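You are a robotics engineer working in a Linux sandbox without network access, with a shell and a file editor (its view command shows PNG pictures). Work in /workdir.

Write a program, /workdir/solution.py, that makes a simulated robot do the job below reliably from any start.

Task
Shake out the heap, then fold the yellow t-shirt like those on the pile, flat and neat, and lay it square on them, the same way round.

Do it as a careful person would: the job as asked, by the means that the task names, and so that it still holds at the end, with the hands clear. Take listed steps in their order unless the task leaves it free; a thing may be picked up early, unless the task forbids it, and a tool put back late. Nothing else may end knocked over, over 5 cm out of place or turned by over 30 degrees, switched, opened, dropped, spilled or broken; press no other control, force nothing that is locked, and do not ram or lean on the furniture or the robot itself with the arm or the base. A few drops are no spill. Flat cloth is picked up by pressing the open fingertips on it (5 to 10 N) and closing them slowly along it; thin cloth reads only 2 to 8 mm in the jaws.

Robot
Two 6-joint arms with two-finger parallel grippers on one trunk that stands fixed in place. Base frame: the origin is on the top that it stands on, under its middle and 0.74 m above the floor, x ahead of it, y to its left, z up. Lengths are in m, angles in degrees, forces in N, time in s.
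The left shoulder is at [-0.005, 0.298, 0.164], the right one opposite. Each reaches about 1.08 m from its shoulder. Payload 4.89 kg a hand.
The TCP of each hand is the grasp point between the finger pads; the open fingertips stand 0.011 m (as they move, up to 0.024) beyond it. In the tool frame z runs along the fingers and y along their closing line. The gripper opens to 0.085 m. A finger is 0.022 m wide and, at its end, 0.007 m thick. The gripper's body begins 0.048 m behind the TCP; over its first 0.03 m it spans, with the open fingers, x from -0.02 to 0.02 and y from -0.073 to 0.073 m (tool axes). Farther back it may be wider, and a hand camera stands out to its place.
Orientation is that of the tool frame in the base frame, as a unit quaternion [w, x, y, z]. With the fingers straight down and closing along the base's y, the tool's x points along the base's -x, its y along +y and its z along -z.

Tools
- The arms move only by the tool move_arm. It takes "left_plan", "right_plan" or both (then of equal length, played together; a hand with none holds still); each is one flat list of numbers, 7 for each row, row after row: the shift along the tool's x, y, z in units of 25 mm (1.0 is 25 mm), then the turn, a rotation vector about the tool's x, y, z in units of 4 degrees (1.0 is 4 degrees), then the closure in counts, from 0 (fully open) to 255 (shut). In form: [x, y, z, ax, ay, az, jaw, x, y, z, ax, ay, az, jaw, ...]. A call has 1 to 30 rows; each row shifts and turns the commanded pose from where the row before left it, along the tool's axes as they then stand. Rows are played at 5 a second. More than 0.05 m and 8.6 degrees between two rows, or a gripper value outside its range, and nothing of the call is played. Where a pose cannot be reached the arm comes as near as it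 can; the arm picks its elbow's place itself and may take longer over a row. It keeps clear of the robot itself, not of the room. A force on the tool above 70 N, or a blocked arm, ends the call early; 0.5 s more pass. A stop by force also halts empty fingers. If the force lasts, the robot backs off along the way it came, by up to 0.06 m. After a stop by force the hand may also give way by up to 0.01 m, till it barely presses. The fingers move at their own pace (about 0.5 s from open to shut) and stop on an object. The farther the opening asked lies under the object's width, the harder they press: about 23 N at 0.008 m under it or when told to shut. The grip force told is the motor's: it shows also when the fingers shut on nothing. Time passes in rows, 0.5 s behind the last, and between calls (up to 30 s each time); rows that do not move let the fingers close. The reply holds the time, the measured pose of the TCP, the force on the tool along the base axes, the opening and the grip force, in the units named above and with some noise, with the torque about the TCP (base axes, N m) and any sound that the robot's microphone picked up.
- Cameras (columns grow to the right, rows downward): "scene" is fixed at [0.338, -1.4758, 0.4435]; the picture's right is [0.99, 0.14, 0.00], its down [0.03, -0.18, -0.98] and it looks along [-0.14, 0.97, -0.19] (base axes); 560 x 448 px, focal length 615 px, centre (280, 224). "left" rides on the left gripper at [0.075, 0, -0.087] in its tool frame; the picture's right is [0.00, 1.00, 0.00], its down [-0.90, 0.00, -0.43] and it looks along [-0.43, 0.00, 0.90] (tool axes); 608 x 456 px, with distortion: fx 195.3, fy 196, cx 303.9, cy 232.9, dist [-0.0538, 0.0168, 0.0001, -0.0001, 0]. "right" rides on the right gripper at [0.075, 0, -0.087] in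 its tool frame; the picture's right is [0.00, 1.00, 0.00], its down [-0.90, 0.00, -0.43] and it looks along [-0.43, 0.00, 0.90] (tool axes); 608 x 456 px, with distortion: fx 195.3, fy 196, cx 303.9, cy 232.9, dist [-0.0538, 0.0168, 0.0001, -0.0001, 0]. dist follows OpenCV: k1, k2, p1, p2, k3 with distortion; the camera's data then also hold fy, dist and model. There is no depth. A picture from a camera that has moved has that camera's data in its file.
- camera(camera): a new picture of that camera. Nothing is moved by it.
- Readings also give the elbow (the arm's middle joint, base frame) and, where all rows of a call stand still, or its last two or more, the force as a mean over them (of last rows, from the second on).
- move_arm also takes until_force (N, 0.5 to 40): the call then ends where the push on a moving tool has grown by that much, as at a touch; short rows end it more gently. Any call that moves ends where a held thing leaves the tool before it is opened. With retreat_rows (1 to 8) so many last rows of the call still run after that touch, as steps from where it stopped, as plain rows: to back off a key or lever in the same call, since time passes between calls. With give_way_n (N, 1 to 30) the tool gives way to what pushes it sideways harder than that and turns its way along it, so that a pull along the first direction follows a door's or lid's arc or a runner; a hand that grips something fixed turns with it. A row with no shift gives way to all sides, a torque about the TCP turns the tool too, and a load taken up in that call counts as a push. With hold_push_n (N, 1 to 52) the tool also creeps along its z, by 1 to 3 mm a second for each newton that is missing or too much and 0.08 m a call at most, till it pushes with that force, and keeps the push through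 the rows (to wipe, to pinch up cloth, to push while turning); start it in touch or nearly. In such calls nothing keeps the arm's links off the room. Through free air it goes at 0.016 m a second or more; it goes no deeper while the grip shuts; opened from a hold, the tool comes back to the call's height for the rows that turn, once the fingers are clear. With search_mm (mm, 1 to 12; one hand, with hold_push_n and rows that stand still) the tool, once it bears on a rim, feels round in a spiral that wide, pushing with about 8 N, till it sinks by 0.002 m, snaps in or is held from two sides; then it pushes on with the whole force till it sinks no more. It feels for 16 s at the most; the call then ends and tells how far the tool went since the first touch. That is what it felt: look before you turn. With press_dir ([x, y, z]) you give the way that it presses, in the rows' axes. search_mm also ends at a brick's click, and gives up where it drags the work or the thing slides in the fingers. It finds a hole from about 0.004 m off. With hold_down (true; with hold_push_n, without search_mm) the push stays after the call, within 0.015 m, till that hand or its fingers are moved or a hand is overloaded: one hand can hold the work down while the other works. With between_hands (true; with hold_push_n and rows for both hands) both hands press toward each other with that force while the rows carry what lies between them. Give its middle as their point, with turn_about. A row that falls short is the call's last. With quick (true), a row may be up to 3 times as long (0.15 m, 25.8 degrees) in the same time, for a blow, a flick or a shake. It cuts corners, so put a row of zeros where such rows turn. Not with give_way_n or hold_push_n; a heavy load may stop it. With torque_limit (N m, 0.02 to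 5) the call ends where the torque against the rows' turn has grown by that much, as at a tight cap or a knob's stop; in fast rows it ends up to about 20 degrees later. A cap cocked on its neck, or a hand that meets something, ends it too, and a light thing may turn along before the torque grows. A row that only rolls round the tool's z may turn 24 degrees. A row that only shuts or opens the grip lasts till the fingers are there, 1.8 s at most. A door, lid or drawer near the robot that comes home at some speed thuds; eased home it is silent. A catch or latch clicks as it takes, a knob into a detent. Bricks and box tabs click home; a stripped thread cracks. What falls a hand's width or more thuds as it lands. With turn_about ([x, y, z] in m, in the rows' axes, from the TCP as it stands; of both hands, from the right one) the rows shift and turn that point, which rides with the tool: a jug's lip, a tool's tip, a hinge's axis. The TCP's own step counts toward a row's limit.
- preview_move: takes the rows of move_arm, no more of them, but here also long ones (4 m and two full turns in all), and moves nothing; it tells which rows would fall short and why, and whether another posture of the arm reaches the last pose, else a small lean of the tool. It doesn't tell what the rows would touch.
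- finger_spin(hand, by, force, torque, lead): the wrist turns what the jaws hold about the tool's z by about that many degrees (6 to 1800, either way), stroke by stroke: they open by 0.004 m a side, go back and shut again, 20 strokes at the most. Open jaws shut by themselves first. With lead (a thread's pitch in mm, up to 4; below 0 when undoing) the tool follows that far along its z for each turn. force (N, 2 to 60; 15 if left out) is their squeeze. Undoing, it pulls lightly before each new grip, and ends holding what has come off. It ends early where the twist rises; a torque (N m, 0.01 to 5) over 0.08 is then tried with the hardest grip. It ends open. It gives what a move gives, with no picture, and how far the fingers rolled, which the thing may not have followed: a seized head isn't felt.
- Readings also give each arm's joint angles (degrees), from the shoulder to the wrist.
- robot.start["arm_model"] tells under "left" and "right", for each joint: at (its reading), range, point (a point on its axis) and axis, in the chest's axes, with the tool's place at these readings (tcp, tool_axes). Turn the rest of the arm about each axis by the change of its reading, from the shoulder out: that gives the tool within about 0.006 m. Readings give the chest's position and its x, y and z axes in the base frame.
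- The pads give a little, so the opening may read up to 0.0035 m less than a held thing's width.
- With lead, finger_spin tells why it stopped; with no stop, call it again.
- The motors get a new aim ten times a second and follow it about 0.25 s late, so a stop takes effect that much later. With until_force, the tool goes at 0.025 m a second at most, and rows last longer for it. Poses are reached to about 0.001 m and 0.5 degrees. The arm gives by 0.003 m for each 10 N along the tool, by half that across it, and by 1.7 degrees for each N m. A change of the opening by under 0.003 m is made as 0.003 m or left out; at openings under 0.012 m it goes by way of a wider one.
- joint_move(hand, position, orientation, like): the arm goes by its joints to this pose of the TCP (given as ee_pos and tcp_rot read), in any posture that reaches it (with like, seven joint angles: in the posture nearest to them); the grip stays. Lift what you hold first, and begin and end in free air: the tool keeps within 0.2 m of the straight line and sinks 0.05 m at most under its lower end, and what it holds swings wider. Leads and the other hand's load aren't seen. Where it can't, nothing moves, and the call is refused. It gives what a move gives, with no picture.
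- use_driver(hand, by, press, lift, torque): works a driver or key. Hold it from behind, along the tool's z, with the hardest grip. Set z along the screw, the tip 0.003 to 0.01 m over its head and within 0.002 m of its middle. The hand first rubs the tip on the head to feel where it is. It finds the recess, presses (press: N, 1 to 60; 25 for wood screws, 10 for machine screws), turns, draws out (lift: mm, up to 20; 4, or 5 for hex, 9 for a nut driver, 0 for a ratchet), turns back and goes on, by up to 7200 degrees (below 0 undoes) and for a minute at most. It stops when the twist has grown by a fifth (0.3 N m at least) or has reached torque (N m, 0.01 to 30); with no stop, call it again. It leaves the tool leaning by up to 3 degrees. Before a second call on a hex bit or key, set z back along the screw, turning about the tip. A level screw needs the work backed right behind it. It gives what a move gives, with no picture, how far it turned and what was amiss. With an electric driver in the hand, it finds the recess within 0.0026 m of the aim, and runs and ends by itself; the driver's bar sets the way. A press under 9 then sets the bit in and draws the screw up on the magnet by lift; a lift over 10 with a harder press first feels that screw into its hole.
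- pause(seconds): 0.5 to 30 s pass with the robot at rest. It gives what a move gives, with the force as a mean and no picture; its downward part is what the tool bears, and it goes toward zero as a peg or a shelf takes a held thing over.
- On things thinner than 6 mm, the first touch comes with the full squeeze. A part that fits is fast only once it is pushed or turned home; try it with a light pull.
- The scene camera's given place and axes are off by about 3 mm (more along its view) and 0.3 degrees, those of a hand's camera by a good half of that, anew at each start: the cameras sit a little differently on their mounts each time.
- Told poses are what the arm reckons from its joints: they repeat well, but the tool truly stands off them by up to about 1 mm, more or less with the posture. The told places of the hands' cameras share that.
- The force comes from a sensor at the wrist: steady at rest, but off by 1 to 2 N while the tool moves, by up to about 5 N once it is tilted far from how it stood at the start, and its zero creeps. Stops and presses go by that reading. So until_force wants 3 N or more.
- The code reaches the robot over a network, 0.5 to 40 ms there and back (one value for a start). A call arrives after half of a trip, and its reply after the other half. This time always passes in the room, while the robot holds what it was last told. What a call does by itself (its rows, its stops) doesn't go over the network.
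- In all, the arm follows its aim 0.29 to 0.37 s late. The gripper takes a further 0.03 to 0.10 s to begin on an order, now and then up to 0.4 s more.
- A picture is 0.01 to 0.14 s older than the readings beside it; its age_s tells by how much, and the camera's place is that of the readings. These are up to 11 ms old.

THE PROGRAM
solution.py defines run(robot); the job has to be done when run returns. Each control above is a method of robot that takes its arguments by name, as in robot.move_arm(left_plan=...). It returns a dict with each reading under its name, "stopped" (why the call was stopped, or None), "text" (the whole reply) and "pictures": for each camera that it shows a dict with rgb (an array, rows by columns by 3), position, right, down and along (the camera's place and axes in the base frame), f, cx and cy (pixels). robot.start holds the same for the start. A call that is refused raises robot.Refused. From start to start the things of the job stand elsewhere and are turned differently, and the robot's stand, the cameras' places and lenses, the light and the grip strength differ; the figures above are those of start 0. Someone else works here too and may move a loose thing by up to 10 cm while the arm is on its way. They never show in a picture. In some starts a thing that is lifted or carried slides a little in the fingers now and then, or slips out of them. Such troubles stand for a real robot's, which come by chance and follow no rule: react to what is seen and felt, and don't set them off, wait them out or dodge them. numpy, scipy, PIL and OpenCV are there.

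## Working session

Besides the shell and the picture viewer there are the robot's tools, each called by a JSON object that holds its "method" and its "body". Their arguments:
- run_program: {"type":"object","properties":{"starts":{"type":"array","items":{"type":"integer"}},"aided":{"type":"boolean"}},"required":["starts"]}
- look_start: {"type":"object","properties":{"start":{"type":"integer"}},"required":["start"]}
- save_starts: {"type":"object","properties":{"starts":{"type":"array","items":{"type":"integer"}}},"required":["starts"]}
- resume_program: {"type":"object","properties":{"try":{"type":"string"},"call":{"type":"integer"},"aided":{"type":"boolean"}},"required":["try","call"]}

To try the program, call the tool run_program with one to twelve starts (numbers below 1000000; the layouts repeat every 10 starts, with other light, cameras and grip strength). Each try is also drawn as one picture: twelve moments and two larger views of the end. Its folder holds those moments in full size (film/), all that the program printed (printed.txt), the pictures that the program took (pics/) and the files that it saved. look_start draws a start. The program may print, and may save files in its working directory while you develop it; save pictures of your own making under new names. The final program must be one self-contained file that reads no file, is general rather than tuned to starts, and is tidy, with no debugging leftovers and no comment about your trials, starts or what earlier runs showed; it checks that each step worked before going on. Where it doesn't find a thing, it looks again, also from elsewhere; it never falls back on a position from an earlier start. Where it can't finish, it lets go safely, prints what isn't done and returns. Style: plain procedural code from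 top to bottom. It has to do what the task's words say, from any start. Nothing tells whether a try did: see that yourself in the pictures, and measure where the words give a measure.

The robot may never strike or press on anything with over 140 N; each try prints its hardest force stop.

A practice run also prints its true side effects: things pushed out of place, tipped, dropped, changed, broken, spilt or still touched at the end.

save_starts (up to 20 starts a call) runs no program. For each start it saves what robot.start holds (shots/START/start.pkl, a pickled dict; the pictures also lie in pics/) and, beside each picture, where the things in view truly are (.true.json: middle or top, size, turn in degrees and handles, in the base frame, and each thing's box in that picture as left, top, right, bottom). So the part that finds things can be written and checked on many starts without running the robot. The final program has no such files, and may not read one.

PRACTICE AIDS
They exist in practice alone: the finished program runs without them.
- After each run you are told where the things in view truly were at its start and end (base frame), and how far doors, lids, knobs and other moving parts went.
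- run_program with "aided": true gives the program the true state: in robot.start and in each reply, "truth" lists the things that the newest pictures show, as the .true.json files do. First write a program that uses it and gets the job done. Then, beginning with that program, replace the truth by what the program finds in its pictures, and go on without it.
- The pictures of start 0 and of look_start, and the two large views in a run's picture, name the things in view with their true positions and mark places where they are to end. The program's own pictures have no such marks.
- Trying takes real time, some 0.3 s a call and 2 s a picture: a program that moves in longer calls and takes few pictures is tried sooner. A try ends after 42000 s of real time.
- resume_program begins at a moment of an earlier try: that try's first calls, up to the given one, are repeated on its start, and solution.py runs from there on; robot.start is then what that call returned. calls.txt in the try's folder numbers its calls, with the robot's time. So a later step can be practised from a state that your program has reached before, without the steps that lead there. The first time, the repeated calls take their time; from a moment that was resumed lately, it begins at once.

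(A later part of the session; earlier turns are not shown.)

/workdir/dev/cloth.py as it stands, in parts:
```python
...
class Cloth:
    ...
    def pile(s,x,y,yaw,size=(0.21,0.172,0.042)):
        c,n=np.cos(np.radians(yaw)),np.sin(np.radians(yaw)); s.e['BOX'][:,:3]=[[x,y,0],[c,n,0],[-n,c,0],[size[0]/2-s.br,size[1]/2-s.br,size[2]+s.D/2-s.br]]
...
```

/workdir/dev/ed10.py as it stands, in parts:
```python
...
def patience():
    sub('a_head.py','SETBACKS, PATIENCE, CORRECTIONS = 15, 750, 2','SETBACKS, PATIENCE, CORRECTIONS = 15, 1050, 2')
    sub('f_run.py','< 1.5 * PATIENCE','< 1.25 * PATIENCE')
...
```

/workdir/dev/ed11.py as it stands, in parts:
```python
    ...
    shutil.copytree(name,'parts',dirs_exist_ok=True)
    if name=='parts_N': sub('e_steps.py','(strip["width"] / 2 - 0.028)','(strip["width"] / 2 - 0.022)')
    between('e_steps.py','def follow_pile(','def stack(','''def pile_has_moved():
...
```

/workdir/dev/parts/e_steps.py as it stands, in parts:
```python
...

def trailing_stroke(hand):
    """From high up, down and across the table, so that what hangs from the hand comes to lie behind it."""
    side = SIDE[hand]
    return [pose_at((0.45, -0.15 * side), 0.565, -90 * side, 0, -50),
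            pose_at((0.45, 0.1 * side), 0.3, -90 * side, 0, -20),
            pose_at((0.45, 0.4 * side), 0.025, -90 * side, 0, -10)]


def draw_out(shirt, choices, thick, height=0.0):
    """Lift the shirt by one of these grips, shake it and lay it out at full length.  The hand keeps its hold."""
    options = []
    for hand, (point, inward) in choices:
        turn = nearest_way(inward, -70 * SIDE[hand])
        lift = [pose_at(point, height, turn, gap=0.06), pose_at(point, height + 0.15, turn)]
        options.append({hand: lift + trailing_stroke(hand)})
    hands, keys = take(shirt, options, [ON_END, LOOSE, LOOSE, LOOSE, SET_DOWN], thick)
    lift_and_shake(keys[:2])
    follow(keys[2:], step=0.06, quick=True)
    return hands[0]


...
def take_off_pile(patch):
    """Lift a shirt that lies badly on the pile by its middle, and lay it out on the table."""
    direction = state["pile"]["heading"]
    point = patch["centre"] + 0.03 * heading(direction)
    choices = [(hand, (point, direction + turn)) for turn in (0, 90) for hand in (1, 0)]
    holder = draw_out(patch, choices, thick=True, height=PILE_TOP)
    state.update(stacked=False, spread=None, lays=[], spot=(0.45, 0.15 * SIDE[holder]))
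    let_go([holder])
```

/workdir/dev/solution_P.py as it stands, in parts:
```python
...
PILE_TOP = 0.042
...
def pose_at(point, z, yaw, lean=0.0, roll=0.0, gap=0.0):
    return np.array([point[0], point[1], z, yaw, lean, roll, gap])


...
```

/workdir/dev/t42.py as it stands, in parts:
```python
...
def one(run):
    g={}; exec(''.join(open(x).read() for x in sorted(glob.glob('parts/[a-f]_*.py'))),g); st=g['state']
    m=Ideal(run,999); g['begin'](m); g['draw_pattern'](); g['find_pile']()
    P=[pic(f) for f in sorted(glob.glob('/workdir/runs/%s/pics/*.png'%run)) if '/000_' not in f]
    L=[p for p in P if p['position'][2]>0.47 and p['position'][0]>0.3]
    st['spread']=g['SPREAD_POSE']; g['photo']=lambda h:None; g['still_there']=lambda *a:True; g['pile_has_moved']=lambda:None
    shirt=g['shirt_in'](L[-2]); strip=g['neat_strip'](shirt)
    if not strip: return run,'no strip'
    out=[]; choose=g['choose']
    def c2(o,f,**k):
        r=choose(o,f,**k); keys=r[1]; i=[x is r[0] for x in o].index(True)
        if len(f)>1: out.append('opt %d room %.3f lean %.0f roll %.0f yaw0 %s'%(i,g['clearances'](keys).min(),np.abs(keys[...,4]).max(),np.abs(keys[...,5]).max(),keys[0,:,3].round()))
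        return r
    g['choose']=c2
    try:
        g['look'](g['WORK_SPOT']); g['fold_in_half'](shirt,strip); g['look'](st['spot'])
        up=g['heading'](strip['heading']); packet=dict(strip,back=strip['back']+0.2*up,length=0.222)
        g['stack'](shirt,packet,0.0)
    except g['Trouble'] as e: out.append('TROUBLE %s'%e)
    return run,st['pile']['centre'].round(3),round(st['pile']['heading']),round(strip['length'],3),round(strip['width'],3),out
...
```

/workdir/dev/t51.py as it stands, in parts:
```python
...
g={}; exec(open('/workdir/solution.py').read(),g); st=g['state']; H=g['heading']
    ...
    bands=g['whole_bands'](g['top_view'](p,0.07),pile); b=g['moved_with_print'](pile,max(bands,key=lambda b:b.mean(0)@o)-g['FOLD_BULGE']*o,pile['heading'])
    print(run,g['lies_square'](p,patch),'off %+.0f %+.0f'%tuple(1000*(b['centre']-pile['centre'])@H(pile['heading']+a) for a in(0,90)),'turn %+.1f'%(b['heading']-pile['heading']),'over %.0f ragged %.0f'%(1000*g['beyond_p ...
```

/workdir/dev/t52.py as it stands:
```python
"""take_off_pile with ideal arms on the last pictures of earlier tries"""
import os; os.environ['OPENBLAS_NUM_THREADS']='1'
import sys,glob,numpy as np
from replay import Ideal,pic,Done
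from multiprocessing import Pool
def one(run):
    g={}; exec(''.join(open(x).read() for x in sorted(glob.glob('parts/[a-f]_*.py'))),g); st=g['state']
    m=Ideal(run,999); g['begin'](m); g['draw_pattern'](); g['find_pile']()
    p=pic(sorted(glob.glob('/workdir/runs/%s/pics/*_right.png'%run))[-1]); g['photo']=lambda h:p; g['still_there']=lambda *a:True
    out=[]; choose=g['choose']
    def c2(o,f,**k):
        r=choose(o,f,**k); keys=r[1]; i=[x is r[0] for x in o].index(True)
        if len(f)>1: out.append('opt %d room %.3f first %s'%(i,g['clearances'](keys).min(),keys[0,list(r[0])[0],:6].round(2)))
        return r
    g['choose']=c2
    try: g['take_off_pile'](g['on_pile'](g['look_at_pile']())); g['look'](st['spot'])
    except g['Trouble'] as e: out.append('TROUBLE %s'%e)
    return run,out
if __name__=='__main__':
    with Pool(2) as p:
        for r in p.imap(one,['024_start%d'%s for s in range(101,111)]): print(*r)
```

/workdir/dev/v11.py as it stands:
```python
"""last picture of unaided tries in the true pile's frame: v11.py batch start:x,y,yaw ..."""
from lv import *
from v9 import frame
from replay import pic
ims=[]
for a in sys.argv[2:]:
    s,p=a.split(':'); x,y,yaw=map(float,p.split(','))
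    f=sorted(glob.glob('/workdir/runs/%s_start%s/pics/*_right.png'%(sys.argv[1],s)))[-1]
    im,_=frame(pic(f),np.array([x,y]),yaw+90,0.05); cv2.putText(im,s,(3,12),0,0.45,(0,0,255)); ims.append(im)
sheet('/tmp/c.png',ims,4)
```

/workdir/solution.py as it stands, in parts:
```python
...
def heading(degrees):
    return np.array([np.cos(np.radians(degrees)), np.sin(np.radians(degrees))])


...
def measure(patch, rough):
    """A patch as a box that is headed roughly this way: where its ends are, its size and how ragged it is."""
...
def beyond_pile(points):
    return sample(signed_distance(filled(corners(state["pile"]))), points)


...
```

View /tmp/a.png

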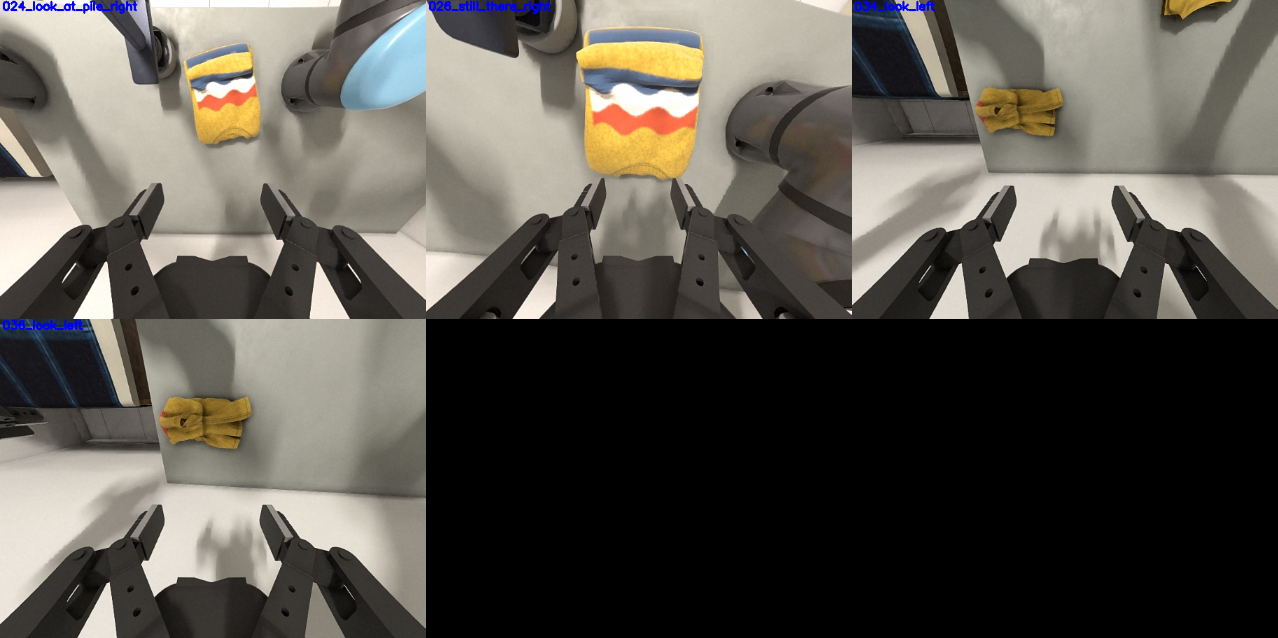

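```bash
cd /workdir/dev; python - <<'E'
def sub(f,a,b):
    s=open('parts/'+f).read(); assert s.count(a)==1,(f,a,s.count(a)); open('parts/'+f,'w').write(s.replace(a,b))
sub('e_steps.py','''def trailing_stroke(hand):''','''def trailing_stroke(hand, reach=0.4):''')
sub('e_steps.py','''pose_at((0.45, 0.4 * side), 0.025''','''pose_at((0.45, reach * side), 0.025''')
sub('e_steps.py','''def draw_out(shirt, choices, thick, height=0.0):''','''def draw_out(shirt, choices, thick, height=0.0, reach=0.4):''')
sub('e_steps.py','''lift + trailing_stroke(hand)})''','''lift + trailing_stroke(hand, reach)})''')
sub('e_steps.py','''thick=True, height=PILE_TOP)''','''thick=True, height=PILE_TOP, reach=0.26)''')
E
sed -i "s/g\['stack'\](shirt,packet,0.0)/g['stack'](shirt,packet)/" t42.py; ./build.sh
timeout 300 python t42.py > /tmp/o42; wc -l < /tmp/o42; grep -c TROUBLE /tmp/o42; timeout 150 python t52.py | grep -c TROUBLE; timeout 100 python t51.py 024 | cut -c1-20 | tr '\n' ' '
python - <<'E'
import ast,re
s=open('/workdir/solution.py').read(); t=ast.parse(s)
names=[n.name for n in t.body if isinstance(n,(ast.FunctionDef,ast.ClassDef))]+[x.id for n in t.body if isinstance(n,ast.Assign) for tg in n.targets for x in ast.walk(tg) if isinstance(x,ast.Name)]
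print('\nunused',[n for n in names if len(re.findall(r'\b%s\b'%n,s))<2]); print('longest',max(map(len,s.split('\n'))))
import builtins,symtable
def walk(tb):
    for sy in tb.get_symbols():
        if sy.is_global() and sy.is_referenced() and sy.get_name() not in names+['itertools','cv2','np','ndimage','optimize','stats','Rotation'] and not hasattr(builtins,sy.get_name()): print('undefined',tb.get_name(),sy.get_name())
    for c in tb.get_children(): walk(c)
walk(symtable.symtable(s,'s','exec'))
print(sorted(set(re.findall(r'state\["(\w+)"\]',s))))
E
diff solution_P.py ../solution.py
```

```text
1238 ../solution.py
22
0
0
024_start101 True of 024_start102 True of 024_start103 True of 024_start104 True of 024_start105 True of 024_start106 True of 024_start107 True of 024_start108 True of 024_start109 True of 024_start110 True of 024_start111 True of 024_start112 True of 
unused ['run']
longest 125
['face_up', 'holding', 'lays', 'pattern', 'pile', 'poses', 'reply', 'rim', 'robot', 'setbacks', 'spot', 'spread', 'stacked', 'stuck', 'undone']
38,39c38,39
< # When to give up: failed steps, seconds for spreading the shirt, and corrections of its place on the pile.
< SETBACKS, PATIENCE, CORRECTIONS = 15, 1050, 2
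---
> # When to give up: failed steps, and the seconds till which the shirt is still spread, and still taken off the pile again.
> SETBACKS, PATIENCE, LATEST_REDO = 15, 1050, 700
58,59c58,59
< # How the folded shirt is pinched, and how much of its length the grip takes up when it lies face up and face down.
< PACKET_GAP, PACKET_BITE, PACKET_LOSSES = 0.055, 0.01, (0.025, 0.016)
---
> # How the folded shirt is pinched, and how much of its length the grip takes up.
> PACKET_GAP, PACKET_BITE, PACKET_LOSS = 0.055, 0.01, 0.016
79a80
> ON_PACKET = (0, 0, 0, 3, 4, 3)
372c373
<     """Go to a pair of poses through free air, round the other arm if need be."""
---
>     """Go to a pair of poses through free air, round the other arm or in front of the shoulder if need be."""
374a376
>     left, right, ahead = parked(0)[:3], parked(1)[:3], (0.7, 0.1, 0.3)
376c378
<     for detour in ((), (0,), (1,), (0, 1)):
---
>     for detour in ({}, {0: left}, {1: right}, {0: left, 1: right}, {0: ahead}, {0: ahead, 1: right}):
383,387c385,390
<                     keys[1:3, hand, :3] = (keys[1:3, hand, :3] + parked(hand)[:3]) / 2
<         result = plan(keys, freedom)
<         if best is None or result[1] > best[1]:
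<             best = result
<         if best[1] > 0.028:
---
>                     keys[1:3, hand, :3] = (keys[1:3, hand, :3] + detour[hand]) / 2
>         keys = plan(keys, freedom)[0]
>         room = clearances(np.linspace(keys[:-1], keys[1:], 24)).min()
>         if best is None or room > best[1]:
>             best = keys, room
>         if room > 0.026:
465c468
<                  setbacks=0, stuck=0, corrections=0, spread=None, stacked=False, undone="the pile was not found")
---
>                  setbacks=0, stuck=0, spread=None, stacked=False, undone="the pile was not found")
602a606,609
> def beyond_pile(points):
>     return sample(signed_distance(filled(corners(state["pile"]))), points)
> 
> 
803c810
< def trailing_stroke(hand):
---
> def trailing_stroke(hand, reach=0.4):
808c815
<             pose_at((0.45, 0.4 * side), 0.025, -90 * side, 0, -10)]
---
>             pose_at((0.45, reach * side), 0.025, -90 * side, 0, -10)]
811,812c818,819
< def draw_out(shirt, choices, thick=False):
<     """Lift the shirt by one end, shake it and lay it out at full length.  The hand keeps its hold."""
---
> def draw_out(shirt, choices, thick, height=0.0, reach=0.4):
>     """Lift the shirt by one of these grips, shake it and lay it out at full length.  The hand keeps its hold."""
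814,815c821
<     for hand, end in choices:
<         point, inward = end_grip(shirt, end)
---
>     for hand, (point, inward) in choices:
817c823,824
<         options.append({hand: [pose_at(point, 0, turn, gap=0.06), pose_at(point, 0.15, turn)] + trailing_stroke(hand)})
---
>         lift = [pose_at(point, height, turn, gap=0.06), pose_at(point, height + 0.15, turn)]
>         options.append({hand: lift + trailing_stroke(hand, reach)})
866c873
<         choices = [(1 - holder, end) for end in ends[:2]]
---
>         choices = [(1 - holder, end_grip(shirt, end)) for end in ends[:2]]
871,872c878,879
<     pose, pile = SPREAD_POSE.copy(), signed_distance(filled(corners(state["pile"])))
<     while pose[1] > 0.02 and sample(pile, place(pose, state["rim"])).min() < 0.015:
---
>     pose = SPREAD_POSE.copy()
>     while pose[1] > 0.02 and beyond_pile(place(pose, state["rim"])).min() < 0.015:
970c977,978
<     choices = [(hand, end) for end in third_corner(shirt) + far_ends(shirt, shirt["centre"]) for hand in (0, 1)]
---
>     ends = third_corner(shirt) + far_ends(shirt, shirt["centre"])
>     choices = [(hand, end_grip(shirt, end)) for end in ends for hand in (0, 1)]
1036,1038c1044,1046
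<     """The shirt's box if it lies folded to the size of the pile, on either face, else None."""
<     packet = as_packet(shirt) if is_face_up(shirt) or state["spread"] is None else measure(shirt, state["spread"][2])
<     neat = packet and packet["ragged"] < 0.02 and packet["fill"] > 0.85
---
>     """The shirt's box if it lies on its front, folded to the size of the pile, else None."""
>     packet = measure(shirt, state["spread"][2])
>     neat = packet["ragged"] < 0.02 and packet["fill"] > 0.85 and not is_face_up(shirt)
1088,1091c1096,1098
< def stack(patch, packet, height):
<     """Lift the folded shirt from this height by its folded edge, let it hang and lay it on the pile with its front up."""
<     turn_over = not is_face_up(patch)
<     hanging = packet["length"] - PACKET_LOSSES[turn_over]
---
> def stack(shirt, packet):
>     """Lift the folded shirt by its folded edge, let it hang and lay it on the pile turned over, with its front up."""
>     hanging = packet["length"] - PACKET_LOSS
1093c1100
<     grip = np.array([*(packet["back"] + PACKET_BITE * onward), height, wrap(packet["heading"] + 180 * turn_over), 0])
---
>     grip = np.array([*(packet["back"] + PACKET_BITE * onward), 0, wrap(packet["heading"] + 180), 0])
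1098c1105
<     keys = take(patch, options, [(0, 0, 0, 3, 4, 12 if height else 3)] + [SQUARELY] * (len(whole) - 1), thick=True)[1]
---
>     keys = take(shirt, options, [ON_PACKET] + [SQUARELY] * (len(whole) - 1), thick=True)[1]
1110,1111c1117,1118
< def packet_on_pile():
<     """Look at the pile; returns the patch there, the box of the folded shirt on it and whether that lies square.
---
> def look_at_pile():
>     """A picture from right above the pile.
1113,1114c1120
<     Returns None if much of the shirt lies beside the pile.  The left arm's shoulder stands close by the pile,
<     so the right hand looks while the left one keeps that shoulder swung away.
---
>     The left arm's shoulder stands close by the pile, so the right hand looks while the left one keeps it swung away.
1116d1121
<     pile = state["pile"]
1118c1123
<               1: [pose_at(pile["centre"] + (0.075, -0.03), 0.35, 0, gap=0.085)]}
---
>               1: [pose_at(state["pile"]["centre"] + (0.075, -0.03), 0.35, 0, gap=0.085)]}
1120c1125,1129
<     picture = photo(1)
---
>     return photo(1)
> 
> 
> def on_pile(picture):
>     """The patch of the shirt and the pile together, or None if much of the shirt lies beside the pile."""
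1124,1127d1132
<     bands = whole_bands(top_view(picture, PILE_TOP + 0.028), pile)
<     check(bands, "the folded shirt is not to be seen on the pile")
<     onward = heading(pile["heading"])
<     box = moved_with_print(pile, max(bands, key=lambda band: band.mean(0) @ onward) - FOLD_BULGE * onward, pile["heading"])
1130,1133c1135,1157
<     patch = min(found, key=lambda patch: np.linalg.norm(patch["centre"] - box["centre"]))
<     together = measure(patch, pile["heading"])
<     aligned = np.linalg.norm(box["centre"] - pile["centre"]) < 0.02 and abs(wrap(box["heading"] - pile["heading"])) < 10
<     return patch, box, aligned and all(together[size] - pile[size] < 0.042 for size in SIZE_MARGINS)
---
>     return min(found, key=lambda patch: np.linalg.norm(patch["centre"] - state["pile"]["centre"]))
> 
> 
> def lies_square(picture, patch):
>     """Whether the shirt's print lies over that of the pile, and nothing sticks out."""
>     pile = state["pile"]
>     onward = heading(pile["heading"])
>     bands = whole_bands(top_view(picture, PILE_TOP + 0.028), pile)
>     if not bands:
>         return False
>     box = moved_with_print(pile, max(bands, key=lambda band: band.mean(0) @ onward) - FOLD_BULGE * onward, pile["heading"])
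>     aligned = np.linalg.norm(box["centre"] - pile["centre"]) < 0.022 and abs(wrap(box["heading"] - pile["heading"])) < 12
>     return aligned and beyond_pile(patch["outline"]).max() < 0.027 and measure(patch, pile["heading"])["ragged"] < 0.015
> 
> 
> def take_off_pile(patch):
>     """Lift a shirt that lies badly on the pile by its middle, and lay it out on the table."""
>     direction = state["pile"]["heading"]
>     point = patch["centre"] + 0.03 * heading(direction)
>     choices = [(hand, (point, direction + turn)) for turn in (0, 90) for hand in (1, 0)]
>     holder = draw_out(patch, choices, thick=True, height=PILE_TOP, reach=0.26)
>     state.update(stacked=False, spread=None, lays=[], spot=(0.45, 0.15 * SIDE[holder]))
>     let_go([holder])
1149a1174
>             state["stacked"] = False
1152,1153c1177
<             on_pile = signed_distance(filled(corners(state["pile"])))
<             low[held, 2] = np.minimum(low[held, 2], 0.03 + PILE_TOP * (sample(on_pile, low[held, :2]) < 0.06))
---
>             low[held, 2] = np.minimum(low[held, 2], 0.03 + PILE_TOP * (beyond_pile(low[held, :2]) < 0.06))
1165,1168c1189,1192
<     stacked = state["stacked"] and packet_on_pile()
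<     if stacked:
<         patch, box, square = stacked
<         if square:
---
>     picture = state["stacked"] and look_at_pile()
>     patch = picture and on_pile(picture)
>     if patch:
>         if lies_square(picture, patch):
1170d1193
<         if square or state["corrections"] == CORRECTIONS:
1172,1173c1195,1197
<         state["corrections"] += 1
<         stack(patch, box, PILE_TOP)
---
>         if state["reply"]["clock"] > LATEST_REDO:
>             return False
>         take_off_pile(patch)
1178c1202
<     packet = neat_packet(shirt)
---
>     packet = None if state["spread"] is None else neat_packet(shirt)
1182c1206
<         stack(shirt, packet, 0.0)
---
>         stack(shirt, packet)
```

```bash
cd /workdir/dev; python - <<'E'
def sub(f,a,b):
    s=open('parts/'+f).read(); assert s.count(a)==1,(f,a,s.count(a)); open('parts/'+f,'w').write(s.replace(a,b))
sub('a_head.py','''# When to give up: failed steps, and the seconds till which the shirt is still spread, and still taken off the pile again.
''','''# When to give up: the number of failed steps, and the latest times (s) to spread the shirt and to take it off the pile.
''')
E
./build.sh; rm -rf parts_Q; cp -r parts parts_Q; cp ../solution.py solution_Q.py; PATIENCE=60 timeout 300 python smoke3.py 5 6; tail -n 3 /tmp/smoke/start5/printed.txt /tmp/smoke/start6/printed.txt; grep -n -i -E "practice|debug|truth|open\(|pickle|start[0-9]" ../solution.py
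```

```text
1238 ../solution.py
==> /tmp/smoke/start5/printed.txt <==
Not done: the shirt is not spread out, not folded and not on the pile
t=81 awake 66 cpu 61

==> /tmp/smoke/start6/printed.txt <==
      !! t=8.0 mast left (np.float64(0.004143025107502529), 'cam', 'bracket')
Not done: the shirt is not spread out, not folded and not on the pile
t=82 awake 67 cpu 53
```

{"method": "run_program", "body": {"starts": [113,114,115,116,117,118,119,120,121,122,123,124]}}

```text
start 113: the program ran to its end; ended at 186 s after 80 calls; force stops 0; side effects: none; picture: runs/030_start113/film.png
truly, at the start (base frame, m): yellow t-shirt middle [0.166, -0.209, 0.03], its own corners (two of the hem, then the upper outer ends) [[0.203, -0.225, 0.001], [0.151, -0.228, 0.001], [0.053, -0.229, 0.001], [0.206, -0.15, 0.001]], the middle of its top edge [0.147, -0.223, 0.046], 20% lying open
truly, at the end (base frame, m): yellow t-shirt middle [0.115, 0.221, 0.055], its own corners (two of the hem, then the upper outer ends) [[0.213, 0.24, 0.046], [0.191, 0.157, 0.052], [0.168, 0.252, 0.064], [0.141, 0.238, 0.051]], the middle of its top edge [0.226, 0.208, 0.044], 27% lying open; folded yellow t-shirt middle [0.13, 0.205, 0.031], turned -107.0 degrees; folded yellow t-shirt middle [0.128, 0.209, 0.01], turned -109.0 degrees

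start 114: the program ran to its end; ended at 456 s after 197 calls; force stops 0; side effects: none; picture: runs/030_start114/film.png
truly, at the start (base frame, m): yellow t-shirt middle [0.137, -0.201, 0.03], its own corners (two of the hem, then the upper outer ends) [[0.145, -0.272, 0.002], [0.139, -0.217, 0.001], [0.239, -0.165, 0.001], [0.062, -0.261, 0.001]], the middle of its top edge [0.164, -0.114, 0.004], 20% lying open
truly, at the end (base frame, m): yellow t-shirt middle [0.096, 0.176, 0.057], its own corners (two of the hem, then the upper outer ends) [[0.19, 0.213, 0.051], [0.187, 0.162, 0.05], [0.104, 0.203, 0.056], [0.137, 0.184, 0.049]], the middle of its top edge [0.199, 0.199, 0.043], 24% lying open; folded yellow t-shirt middle [0.099, 0.179, 0.031], turned -77.0 degrees; folded yellow t-shirt middle [0.098, 0.188, 0.01], turned -80.0 degrees

start 115: the program ran to its end; ended at 257 s after 110 calls; force stops 0; side effects: none; picture: runs/030_start115/film.png
truly, at the start (base frame, m): yellow t-shirt middle [0.166, -0.209, 0.03], its own corners (two of the hem, then the upper outer ends) [[0.203, -0.225, 0.001], [0.151, -0.228, 0.001], [0.053, -0.229, 0.001], [0.206, -0.15, 0.001]], the middle of its top edge [0.147, -0.223, 0.046], 20% lying open
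truly, at the end (base frame, m): yellow t-shirt middle [0.117, 0.174, 0.056], its own corners (two of the hem, then the upper outer ends) [[0.195, 0.226, 0.044], [0.191, 0.125, 0.047], [0.18, 0.185, 0.063], [0.153, 0.155, 0.055]], the middle of its top edge [0.233, 0.192, 0.043], 28% lying open; folded yellow t-shirt middle [0.123, 0.176, 0.031], turned -81.0 degrees; folded yellow t-shirt middle [0.122, 0.185, 0.01], turned -83.0 degrees

start 116: the program ran to its end; ended at 173 s after 71 calls; force stops 0; side effects: none; picture: runs/030_start116/film.png
truly, at the start (base frame, m): yellow t-shirt middle [0.137, -0.201, 0.03], its own corners (two of the hem, then the upper outer ends) [[0.145, -0.272, 0.002], [0.139, -0.217, 0.001], [0.239, -0.165, 0.001], [0.062, -0.261, 0.001]], the middle of its top edge [0.164, -0.115, 0.004], 20% lying open
truly, at the end (base frame, m): yellow t-shirt middle [0.118, 0.204, 0.058], its own corners (two of the hem, then the upper outer ends) [[0.217, 0.224, 0.046], [0.191, 0.168, 0.047], [0.166, 0.203, 0.064], [0.147, 0.217, 0.057]], the middle of its top edge [0.229, 0.2, 0.044], 24% lying open; folded yellow t-shirt middle [0.123, 0.204, 0.031], turned -93.0 degrees; folded yellow t-shirt middle [0.121, 0.205, 0.01], turned -96.0 degrees

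start 117: the program ran to its end; ended at 392 s after 168 calls; force stops 0; side effects: none; picture: runs/030_start117/film.png
truly, at the start (base frame, m): yellow t-shirt middle [0.137, -0.201, 0.03], its own corners (two of the hem, then the upper outer ends) [[0.145, -0.272, 0.002], [0.139, -0.217, 0.001], [0.239, -0.165, 0.001], [0.062, -0.261, 0.001]], the middle of its top edge [0.164, -0.114, 0.004], 20% lying open
truly, at the end (base frame, m): yellow t-shirt middle [0.119, 0.219, 0.057], its own corners (two of the hem, then the upper outer ends) [[0.193, 0.319, 0.044], [0.177, 0.19, 0.052], [0.174, 0.236, 0.059], [0.182, 0.215, 0.048]], the middle of its top edge [0.239, 0.236, 0.035], 28% lying open; folded yellow t-shirt middle [0.122, 0.216, 0.031], turned -76.0 degrees; folded yellow t-shirt middle [0.12, 0.225, 0.01], turned -78.0 degrees

start 118: the program ran to its end; ended at 163 s after 71 calls; force stops 0; side effects: none; picture: runs/030_start118/film.png
truly, at the start (base frame, m): yellow t-shirt middle [0.137, -0.201, 0.03], its own corners (two of the hem, then the upper outer ends) [[0.145, -0.272, 0.002], [0.139, -0.217, 0.001], [0.239, -0.165, 0.001], [0.062, -0.261, 0.001]], the middle of its top edge [0.164, -0.114, 0.004], 20% lying open
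truly, at the end (base frame, m): yellow t-shirt middle [0.137, 0.196, 0.059], its own corners (two of the hem, then the upper outer ends) [[0.237, 0.19, 0.049], [0.188, 0.116, 0.057], [0.185, 0.184, 0.074], [0.184, 0.199, 0.058]], the middle of its top edge [0.238, 0.158, 0.044], 25% lying open; folded yellow t-shirt middle [0.147, 0.191, 0.031], turned -111.0 degrees; folded yellow t-shirt middle [0.146, 0.198, 0.01], turned -114.0 degrees

start 119: the program ran to its end; ended at 214 s after 89 calls; force stops 0; side effects: none; picture: runs/030_start119/film.png
truly, at the start (base frame, m): yellow t-shirt middle [0.137, -0.201, 0.03], its own corners (two of the hem, then the upper outer ends) [[0.145, -0.272, 0.002], [0.139, -0.217, 0.001], [0.239, -0.165, 0.001], [0.062, -0.261, 0.001]], the middle of its top edge [0.164, -0.114, 0.004], 20% lying open
truly, at the end (base frame, m): yellow t-shirt middle [0.111, 0.201, 0.056], its own corners (two of the hem, then the upper outer ends) [[0.167, 0.33, 0.034], [0.192, 0.172, 0.046], [0.168, 0.185, 0.053], [0.156, 0.281, 0.051]], the middle of its top edge [0.225, 0.206, 0.043], 28% lying open; folded yellow t-shirt middle [0.117, 0.197, 0.031], turned -72.0 degrees; folded yellow t-shirt middle [0.115, 0.204, 0.01], turned -75.0 degrees

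start 120: the program ran to its end; ended at 186 s after 82 calls; force stops 0; side effects: none; picture: runs/030_start120/film.png
truly, at the start (base frame, m): yellow t-shirt middle [0.166, -0.209, 0.03], its own corners (two of the hem, then the upper outer ends) [[0.203, -0.225, 0.001], [0.151, -0.228, 0.001], [0.053, -0.229, 0.001], [0.206, -0.15, 0.001]], the middle of its top edge [0.147, -0.223, 0.046], 20% lying open; folded yellow t-shirt middle [0.151, 0.176, 0.031], turned -105.0 degrees
truly, at the end (base frame, m): yellow t-shirt middle [0.142, 0.181, 0.056], its own corners (two of the hem, then the upper outer ends) [[0.233, 0.174, 0.058], [0.215, 0.105, 0.057], [0.196, 0.197, 0.064], [0.171, 0.173, 0.049]], the middle of its top edge [0.249, 0.159, 0.051], 25% lying open; folded yellow t-shirt middle [0.151, 0.176, 0.031], turned -105.0 degrees; folded yellow t-shirt middle [0.149, 0.179, 0.01], turned -107.0 degrees

start 121: the program ran to its end; ended at 213 s after 93 calls; force stops 0; side effects: none; picture: runs/030_start121/film.png
truly, at the start (base frame, m): yellow t-shirt middle [0.166, -0.209, 0.03], its own corners (two of the hem, then the upper outer ends) [[0.203, -0.225, 0.001], [0.151, -0.228, 0.001], [0.053, -0.229, 0.001], [0.206, -0.15, 0.001]], the middle of its top edge [0.147, -0.223, 0.046], 20% lying open
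truly, at the end (base frame, m): yellow t-shirt middle [0.1, 0.191, 0.057], its own corners (two of the hem, then the upper outer ends) [[0.189, 0.212, 0.05], [0.169, 0.146, 0.053], [0.161, 0.172, 0.063], [0.135, 0.196, 0.047]], the middle of its top edge [0.211, 0.183, 0.043], 25% lying open; folded yellow t-shirt middle [0.109, 0.188, 0.031], turned -93.0 degrees; folded yellow t-shirt middle [0.108, 0.189, 0.01], turned -95.0 degrees

start 122: the program ran to its end; ended at 241 s after 99 calls; force stops 0; side effects: none; picture: runs/030_start122/film.png
truly, at the start (base frame, m): yellow t-shirt middle [0.166, -0.209, 0.03], its own corners (two of the hem, then the upper outer ends) [[0.203, -0.225, 0.001], [0.151, -0.228, 0.001], [0.053, -0.229, 0.001], [0.206, -0.15, 0.001]], the middle of its top edge [0.147, -0.223, 0.046], 20% lying open
truly, at the end (base frame, m): yellow t-shirt middle [0.09, 0.177, 0.058], its own corners (two of the hem, then the upper outer ends) [[0.206, 0.214, 0.052], [0.176, 0.129, 0.049], [0.117, 0.183, 0.054], [0.096, 0.159, 0.056]], the middle of its top edge [0.19, 0.147, 0.046], 24% lying open; folded yellow t-shirt middle [0.09, 0.182, 0.031], turned -95.0 degrees; folded yellow t-shirt middle [0.088, 0.181, 0.01], turned -98.0 degrees

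start 123: the program ran to its end; ended at 181 s after 80 calls; force stops 0; side effects: none; picture: runs/030_start123/film.png
truly, at the start (base frame, m): yellow t-shirt middle [0.166, -0.209, 0.03], its own corners (two of the hem, then the upper outer ends) [[0.203, -0.225, 0.001], [0.151, -0.228, 0.001], [0.053, -0.229, 0.001], [0.206, -0.15, 0.001]], the middle of its top edge [0.147, -0.223, 0.046], 20% lying open
truly, at the end (base frame, m): yellow t-shirt middle [0.123, 0.216, 0.057], its own corners (two of the hem, then the upper outer ends) [[0.215, 0.218, 0.061], [0.191, 0.135, 0.053], [0.169, 0.199, 0.052], [0.187, 0.275, 0.056]], the middle of its top edge [0.224, 0.173, 0.046], 26% lying open; folded yellow t-shirt middle [0.13, 0.205, 0.031], turned -107.0 degrees; folded yellow t-shirt middle [0.128, 0.209, 0.01], turned -109.0 degrees

start 124: the program ran to its end; ended at 188 s after 80 calls; force stops 0; side effects: none; picture: runs/030_start124/film.png
truly, at the start (base frame, m): yellow t-shirt middle [0.137, -0.201, 0.03], its own corners (two of the hem, then the upper outer ends) [[0.145, -0.272, 0.002], [0.139, -0.217, 0.001], [0.239, -0.165, 0.001], [0.062, -0.261, 0.001]], the middle of its top edge [0.164, -0.114, 0.004], 20% lying open
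truly, at the end (base frame, m): yellow t-shirt middle [0.089, 0.183, 0.056], its own corners (two of the hem, then the upper outer ends) [[0.167, 0.235, 0.048], [0.169, 0.156, 0.053], [0.116, 0.211, 0.065], [0.118, 0.152, 0.05]], the middle of its top edge [0.2, 0.216, 0.043], 27% lying open; folded yellow t-shirt middle [0.099, 0.179, 0.031], turned -77.0 degrees; folded yellow t-shirt middle [0.098, 0.188, 0.01], turned -80.0 degrees
```

```bash
cd /workdir/dev; A="113:0.13,0.205,-107,0.226,0.208 114:0.099,0.179,-77,0.199,0.199 115:0.123,0.176,-81,0.233,0.192 116:0.123,0.204,-93,0.229,0.2 117:0.122,0.216,-76,0.239,0.236 118:0.147,0.191,-111,0.238,0.158 119:0.117,0.197,-72,0.225,0.206 120:0.151,0.176,-105,0.249,0.159 121:0.109,0.188,-93,0.211,0.183 122:0.09,0.182,-95,0.19,0.147 123:0.13,0.205,-107,0.224,0.173 124:0.099,0.179,-77,0.2,0.216"; python m1.py 030 $A 2>&1 | tail -12; python v11.py 030 $(for a in $A; do echo $a | cut -d, -f1-3; done); cat ../runs/030_start*/printed.txt; cmp ../solution.py solution_Q.py && echo same
```

```text
113 size 203 x 236 edges back +19 front -12 right -9 left +24 turn +6.2 ragged 10 bump 4 neck off +15
114 size 180 x 229 edges back -2 front +2 right -2 left -8 turn -0.1 ragged 4 bump 3 neck off -0
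115 size 197 x 236 edges back +1 front +6 right +2 left +6 turn +2.0 ragged 5 bump 3 neck off -4
116 size 182 x 230 edges back -3 front +4 right -4 left -3 turn +0.3 ragged 7 bump 6 neck off +1
117 size 197 x 233 edges back -5 front +10 right +1 left +8 turn +3.9 ragged 8 bump 5 neck off -12
118 size 196 x 235 edges back +9 front -3 right +4 left +2 turn +1.8 ragged 10 bump 5 neck off +1
119 size 211 x 242 edges back +9 front +4 right +4 left +19 turn +3.4 ragged 12 bump 4 neck off -32
120 size 189 x 225 edges back +4 front -7 right -7 left +7 turn +2.7 ragged 4 bump 4 neck off +2
121 size 184 x 232 edges back +5 front -2 right -7 left +3 turn +3.0 ragged 6 bump 3 neck off -5
122 size 186 x 226 edges back -10 front +7 right +5 left -8 turn -3.1 ragged 5 bump 5 neck off -20
123 size 192 x 228 edges back +4 front -5 right -7 left +10 turn +3.7 ragged 5 bump 3 neck off -12
124 size 187 x 228 edges back -1 front +0 right -6 left +4 turn +1.8 ragged 3 bump 2 neck off +9
same
```

View /tmp/c.png

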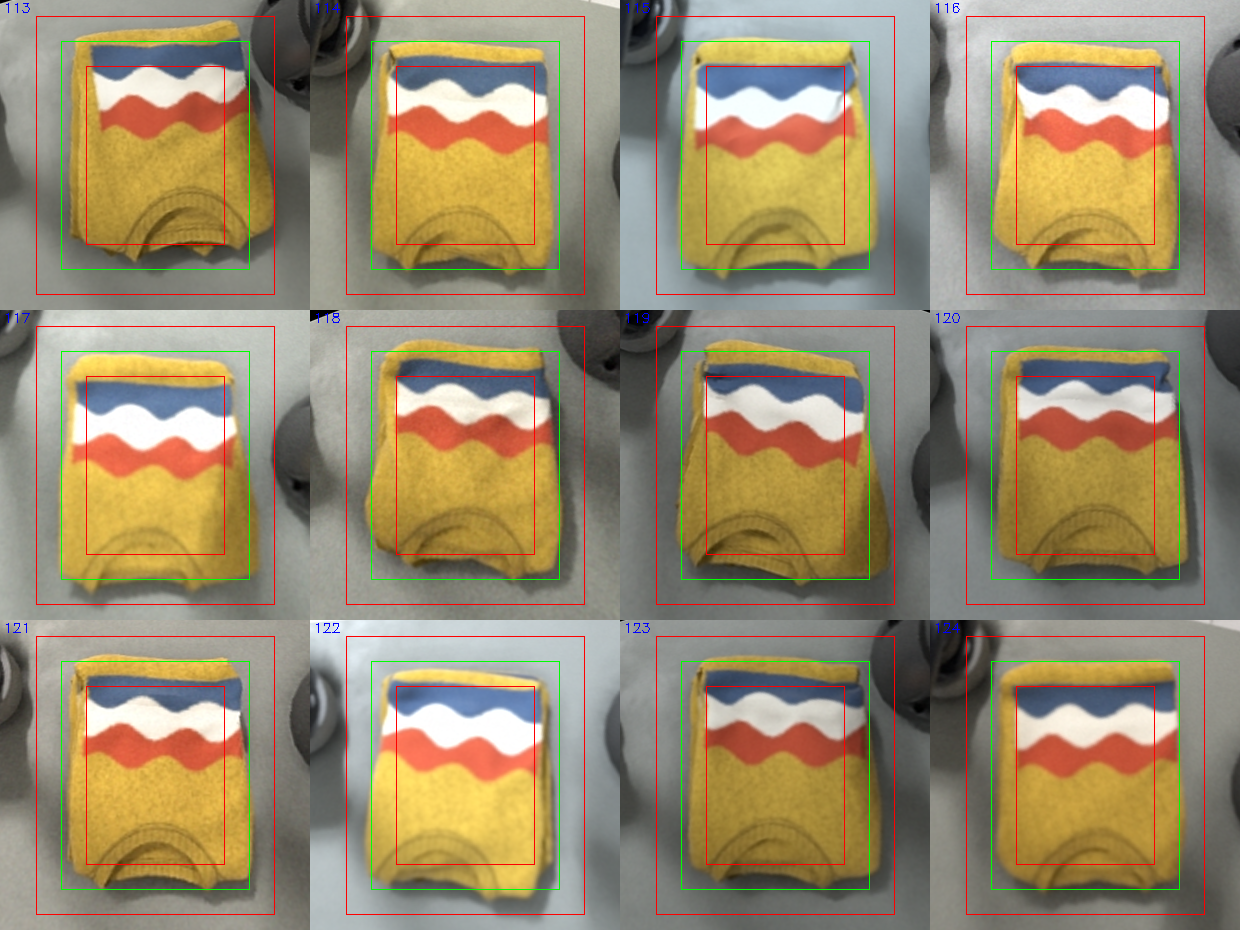

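```bash
cd /workdir/dev; python - <<'E'
s=open('t51.py').read()
s=s.replace("""'band %.2f'%(len(b['band'])/len(pile['band'])))""","""'band %.2f'%(len(b['band'])/len(pile['band'])),'wider %.0f longer %.0f'%tuple(1000*(np.ptp(patch['points']@H(pile['heading']+a))-pile[k]) for a,k in((90,'width'),(0,'length'))),'skew %+.1f'%(b['heading']-g['measure'](patch,pile['heading'])['heading']),'fill %.3f'%g['measure'](patch,pile['heading'])['fill'])""")
open('t51.py','w').write(s)
E
timeout 500 python t51.py 024 030 | cut -c5-; cat v12.py
```

```text
start101 True off -5 +2 turn -6.5 over 11 ragged 6 band 1.01 wider 11 longer 16 skew -5.3 fill 0.975
start102 True off +1 +6 turn +1.2 over 7 ragged 6 band 0.98 wider 9 longer 9 skew -1.4 fill 0.955
start103 True off -9 +11 turn -3.9 over 12 ragged 4 band 1.01 wider 11 longer 13 skew -6.1 fill 0.937
start104 True off -1 +4 turn -3.2 over 10 ragged 7 band 0.98 wider 13 longer 19 skew -2.3 fill 0.961
start105 True off -2 -9 turn -4.9 over 11 ragged 6 band 1.05 wider 7 longer 20 skew -1.8 fill 0.954
start106 True off +4 -5 turn -7.9 over 7 ragged 7 band 1.03 wider 9 longer 13 skew -5.7 fill 0.977
start107 True off -7 +9 turn -0.2 over 13 ragged 6 band 0.92 wider 11 longer 8 skew -2.8 fill 0.953
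start108 True off +7 +2 turn -3.3 over 14 ragged 9 band 1.03 wider 18 longer 12 skew -7.1 fill 0.969
start109 True off -6 -1 turn +0.4 over 7 ragged 7 band 0.99 wider 5 longer 7 skew -0.4 fill 0.933
start110 True off +1 +2 turn -3.5 over 9 ragged 4 band 1.02 wider 9 longer 13 skew -6.0 fill 0.943
start111 True off -8 -15 turn -9.6 over 13 ragged 3 band 1.08 wider 12 longer 16 skew -5.5 fill 0.939
start112 True off -0 -8 turn -4.4 over 9 ragged 3 band 0.95 wider 1 longer 14 skew -1.9 fill 0.947
start113 True off -11 +16 turn +2.8 over 25 ragged 10 band 0.96 wider 24 longer 21 skew -2.5 fill 0.964
start114 True off +0 -3 turn -5.2 over 5 ragged 4 band 1.05 wider 3 longer 15 skew -4.3 fill 0.956
start115 True off +5 +1 turn +3.3 over 11 ragged 5 band 1.03 wider 19 longer 22 skew +1.9 fill 0.939
start116 True off +3 +3 turn -6.9 over 11 ragged 7 band 0.94 wider 7 longer 19 skew -6.7 fill 0.959
start117 True off +16 -9 turn -3.2 over 13 ragged 8 band 1.02 wider 20 longer 21 skew -5.7 fill 0.943
start118 True off -8 +1 turn -7.0 over 20 ragged 10 band 1.03 wider 18 longer 24 skew -8.8 fill 0.957
start119 True off +2 -4 turn -11.0 over 19 ragged 12 band 1.00 wider 32 longer 27 skew -13.4 fill 0.936
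start120 True off -7 +7 turn -3.0 over 9 ragged 4 band 1.01 wider 10 longer 14 skew -5.1 fill 0.951
start121 True off -1 -0 turn -3.5 over 13 ragged 6 band 1.03 wider 5 longer 19 skew -5.7 fill 0.976
start122 True off +2 -14 turn -8.2 over 9 ragged 5 band 1.01 wider 11 longer 14 skew -5.2 fill 0.958
start123 True off -3 +6 turn -4.1 over 14 ragged 5 band 1.03 wider 14 longer 16 skew -6.7 fill 0.950
start124 True off +7 +7 turn +1.4 over 6 ragged 3 band 0.99 wider 10 longer 14 skew +0.5 fill 0.953
"""the last looks of unaided tries: flat, one side, strip, packet"""
from lv import *
from replay import pic
ims=[]
for run in sys.argv[1:]:
    P=[pic(f) for f in sorted(glob.glob('/workdir/runs/%s/pics/*.png'%run)) if '/000_' not in f]
    L=[p for p in P if p['position'][2]>0.47 and p['position'][0]>0.3][-4:]
    for p in L:
        im=vis.topview(p,0.12,0.68,-0.4,0.2,z=0.008,res=0.0018,grid=False); cv2.putText(im,run[-2:],(3,12),0,0.45,(0,0,255)); ims.append(im)
sheet('/tmp/a.png',ims,4)
```

```bash
cd /workdir/dev; python v12.py 030_start113 030_start119 030_start122 030_start118 2>&1 | tail -12
```

```text
(no output)
```

View /tmp/a.png

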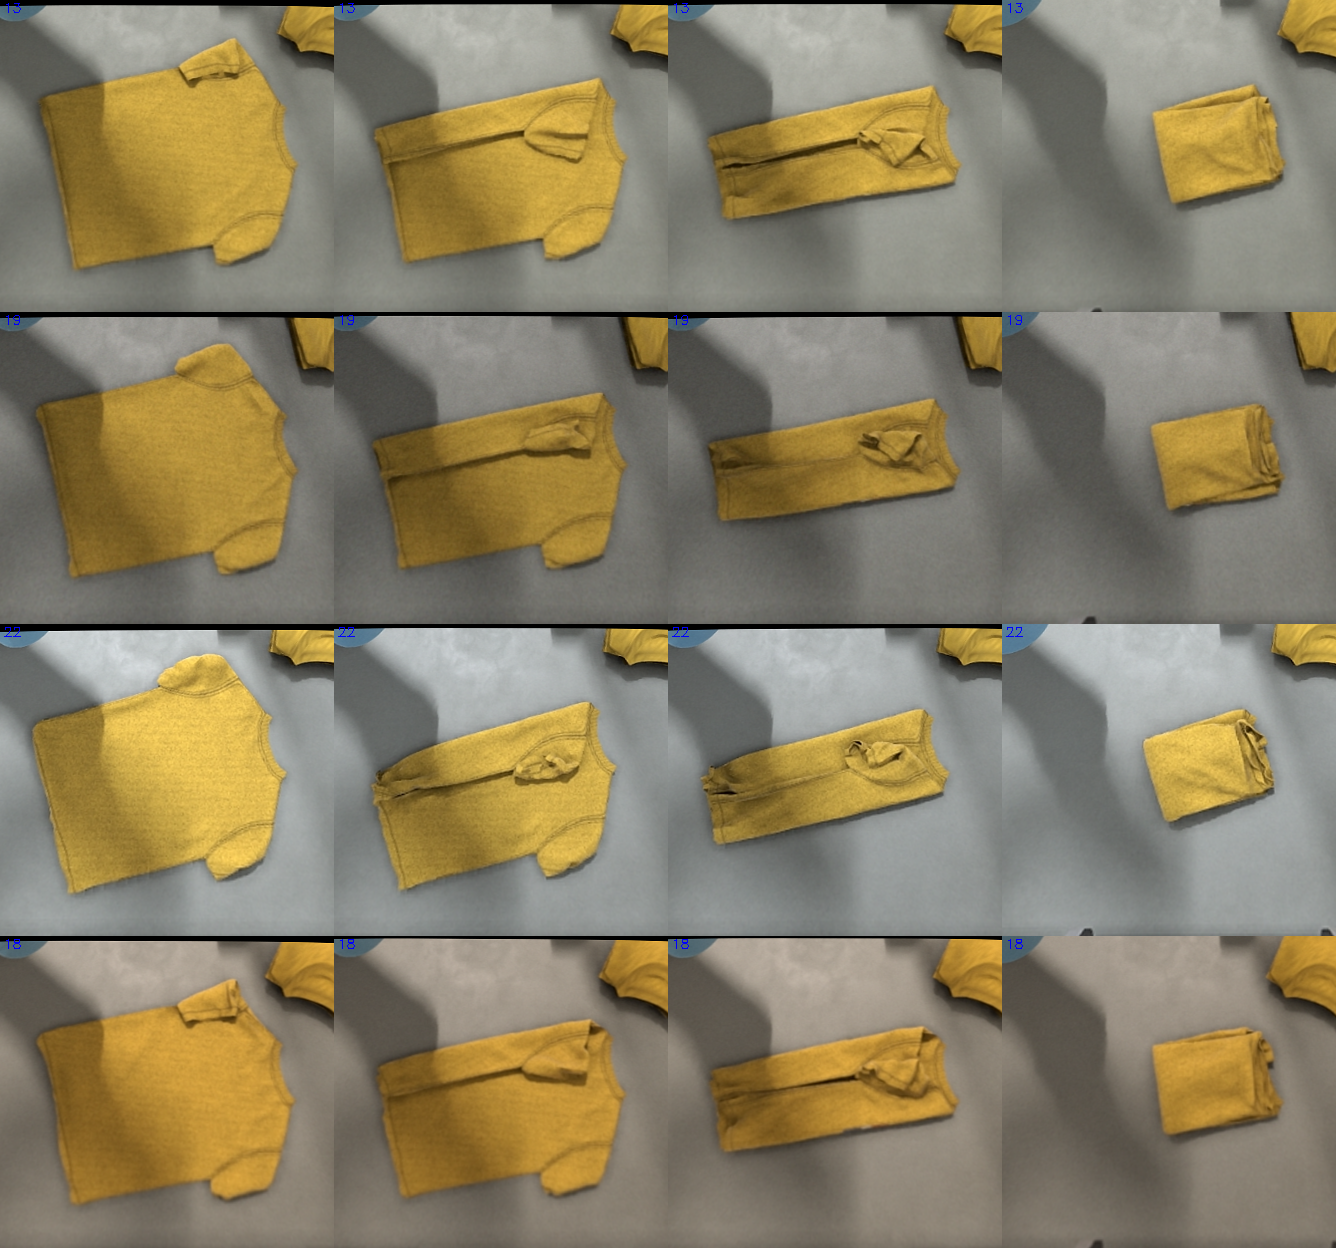

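```bash
cd /workdir/dev; python - <<'E'
def sub(f,a,b):
    s=open('parts/'+f).read(); assert s.count(a)==1,(f,a,s.count(a)); open('parts/'+f,'w').write(s.replace(a,b))
sub('e_steps.py','''    return aligned and beyond_pile(patch["outline"]).max() < 0.027 and measure(patch, pile["heading"])["ragged"] < 0.015
''','''    overhang = beyond_pile(patch["outline"]).max()
    splay = np.ptp(patch["points"] @ heading(pile["heading"] + 90)) - pile["width"]
    return aligned and max(overhang, splay) < 0.023 and measure(patch, pile["heading"])["ragged"] < 0.015
''')
sub('e_steps.py','''"""Whether the shirt's print lies over that of the pile, and nothing sticks out."""''','''"""Whether the shirt's print lies over that of the pile, its layers are not splayed and nothing sticks out."""''')
E
./build.sh; timeout 400 python t51.py 024 025 030 | awk '{printf "%s:%s ",substr($1,10),$2}'; echo; diff solution_Q.py ../solution.py; rm -rf parts_R; cp -r parts parts_R; cp ../solution.py solution_R.py
```

```text
1240 ../solution.py
101:True 102:True 103:True 104:True 105:True 106:True 107:True 108:True 109:True 110:True 111:True 112:True 104:False 113:False 114:True 115:True 116:True 117:True 118:True 119:False 120:True 121:True 122:True 123:True 124:True 
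1139c1139
<     """Whether the shirt's print lies over that of the pile, and nothing sticks out."""
---
>     """Whether the shirt's print lies over that of the pile, its layers are not splayed and nothing sticks out."""
1147c1147,1149
<     return aligned and beyond_pile(patch["outline"]).max() < 0.027 and measure(patch, pile["heading"])["ragged"] < 0.015
---
>     overhang = beyond_pile(patch["outline"]).max()
>     splay = np.ptp(patch["points"] @ heading(pile["heading"] + 90)) - pile["width"]
>     return aligned and max(overhang, splay) < 0.023 and measure(patch, pile["heading"])["ragged"] < 0.015
```

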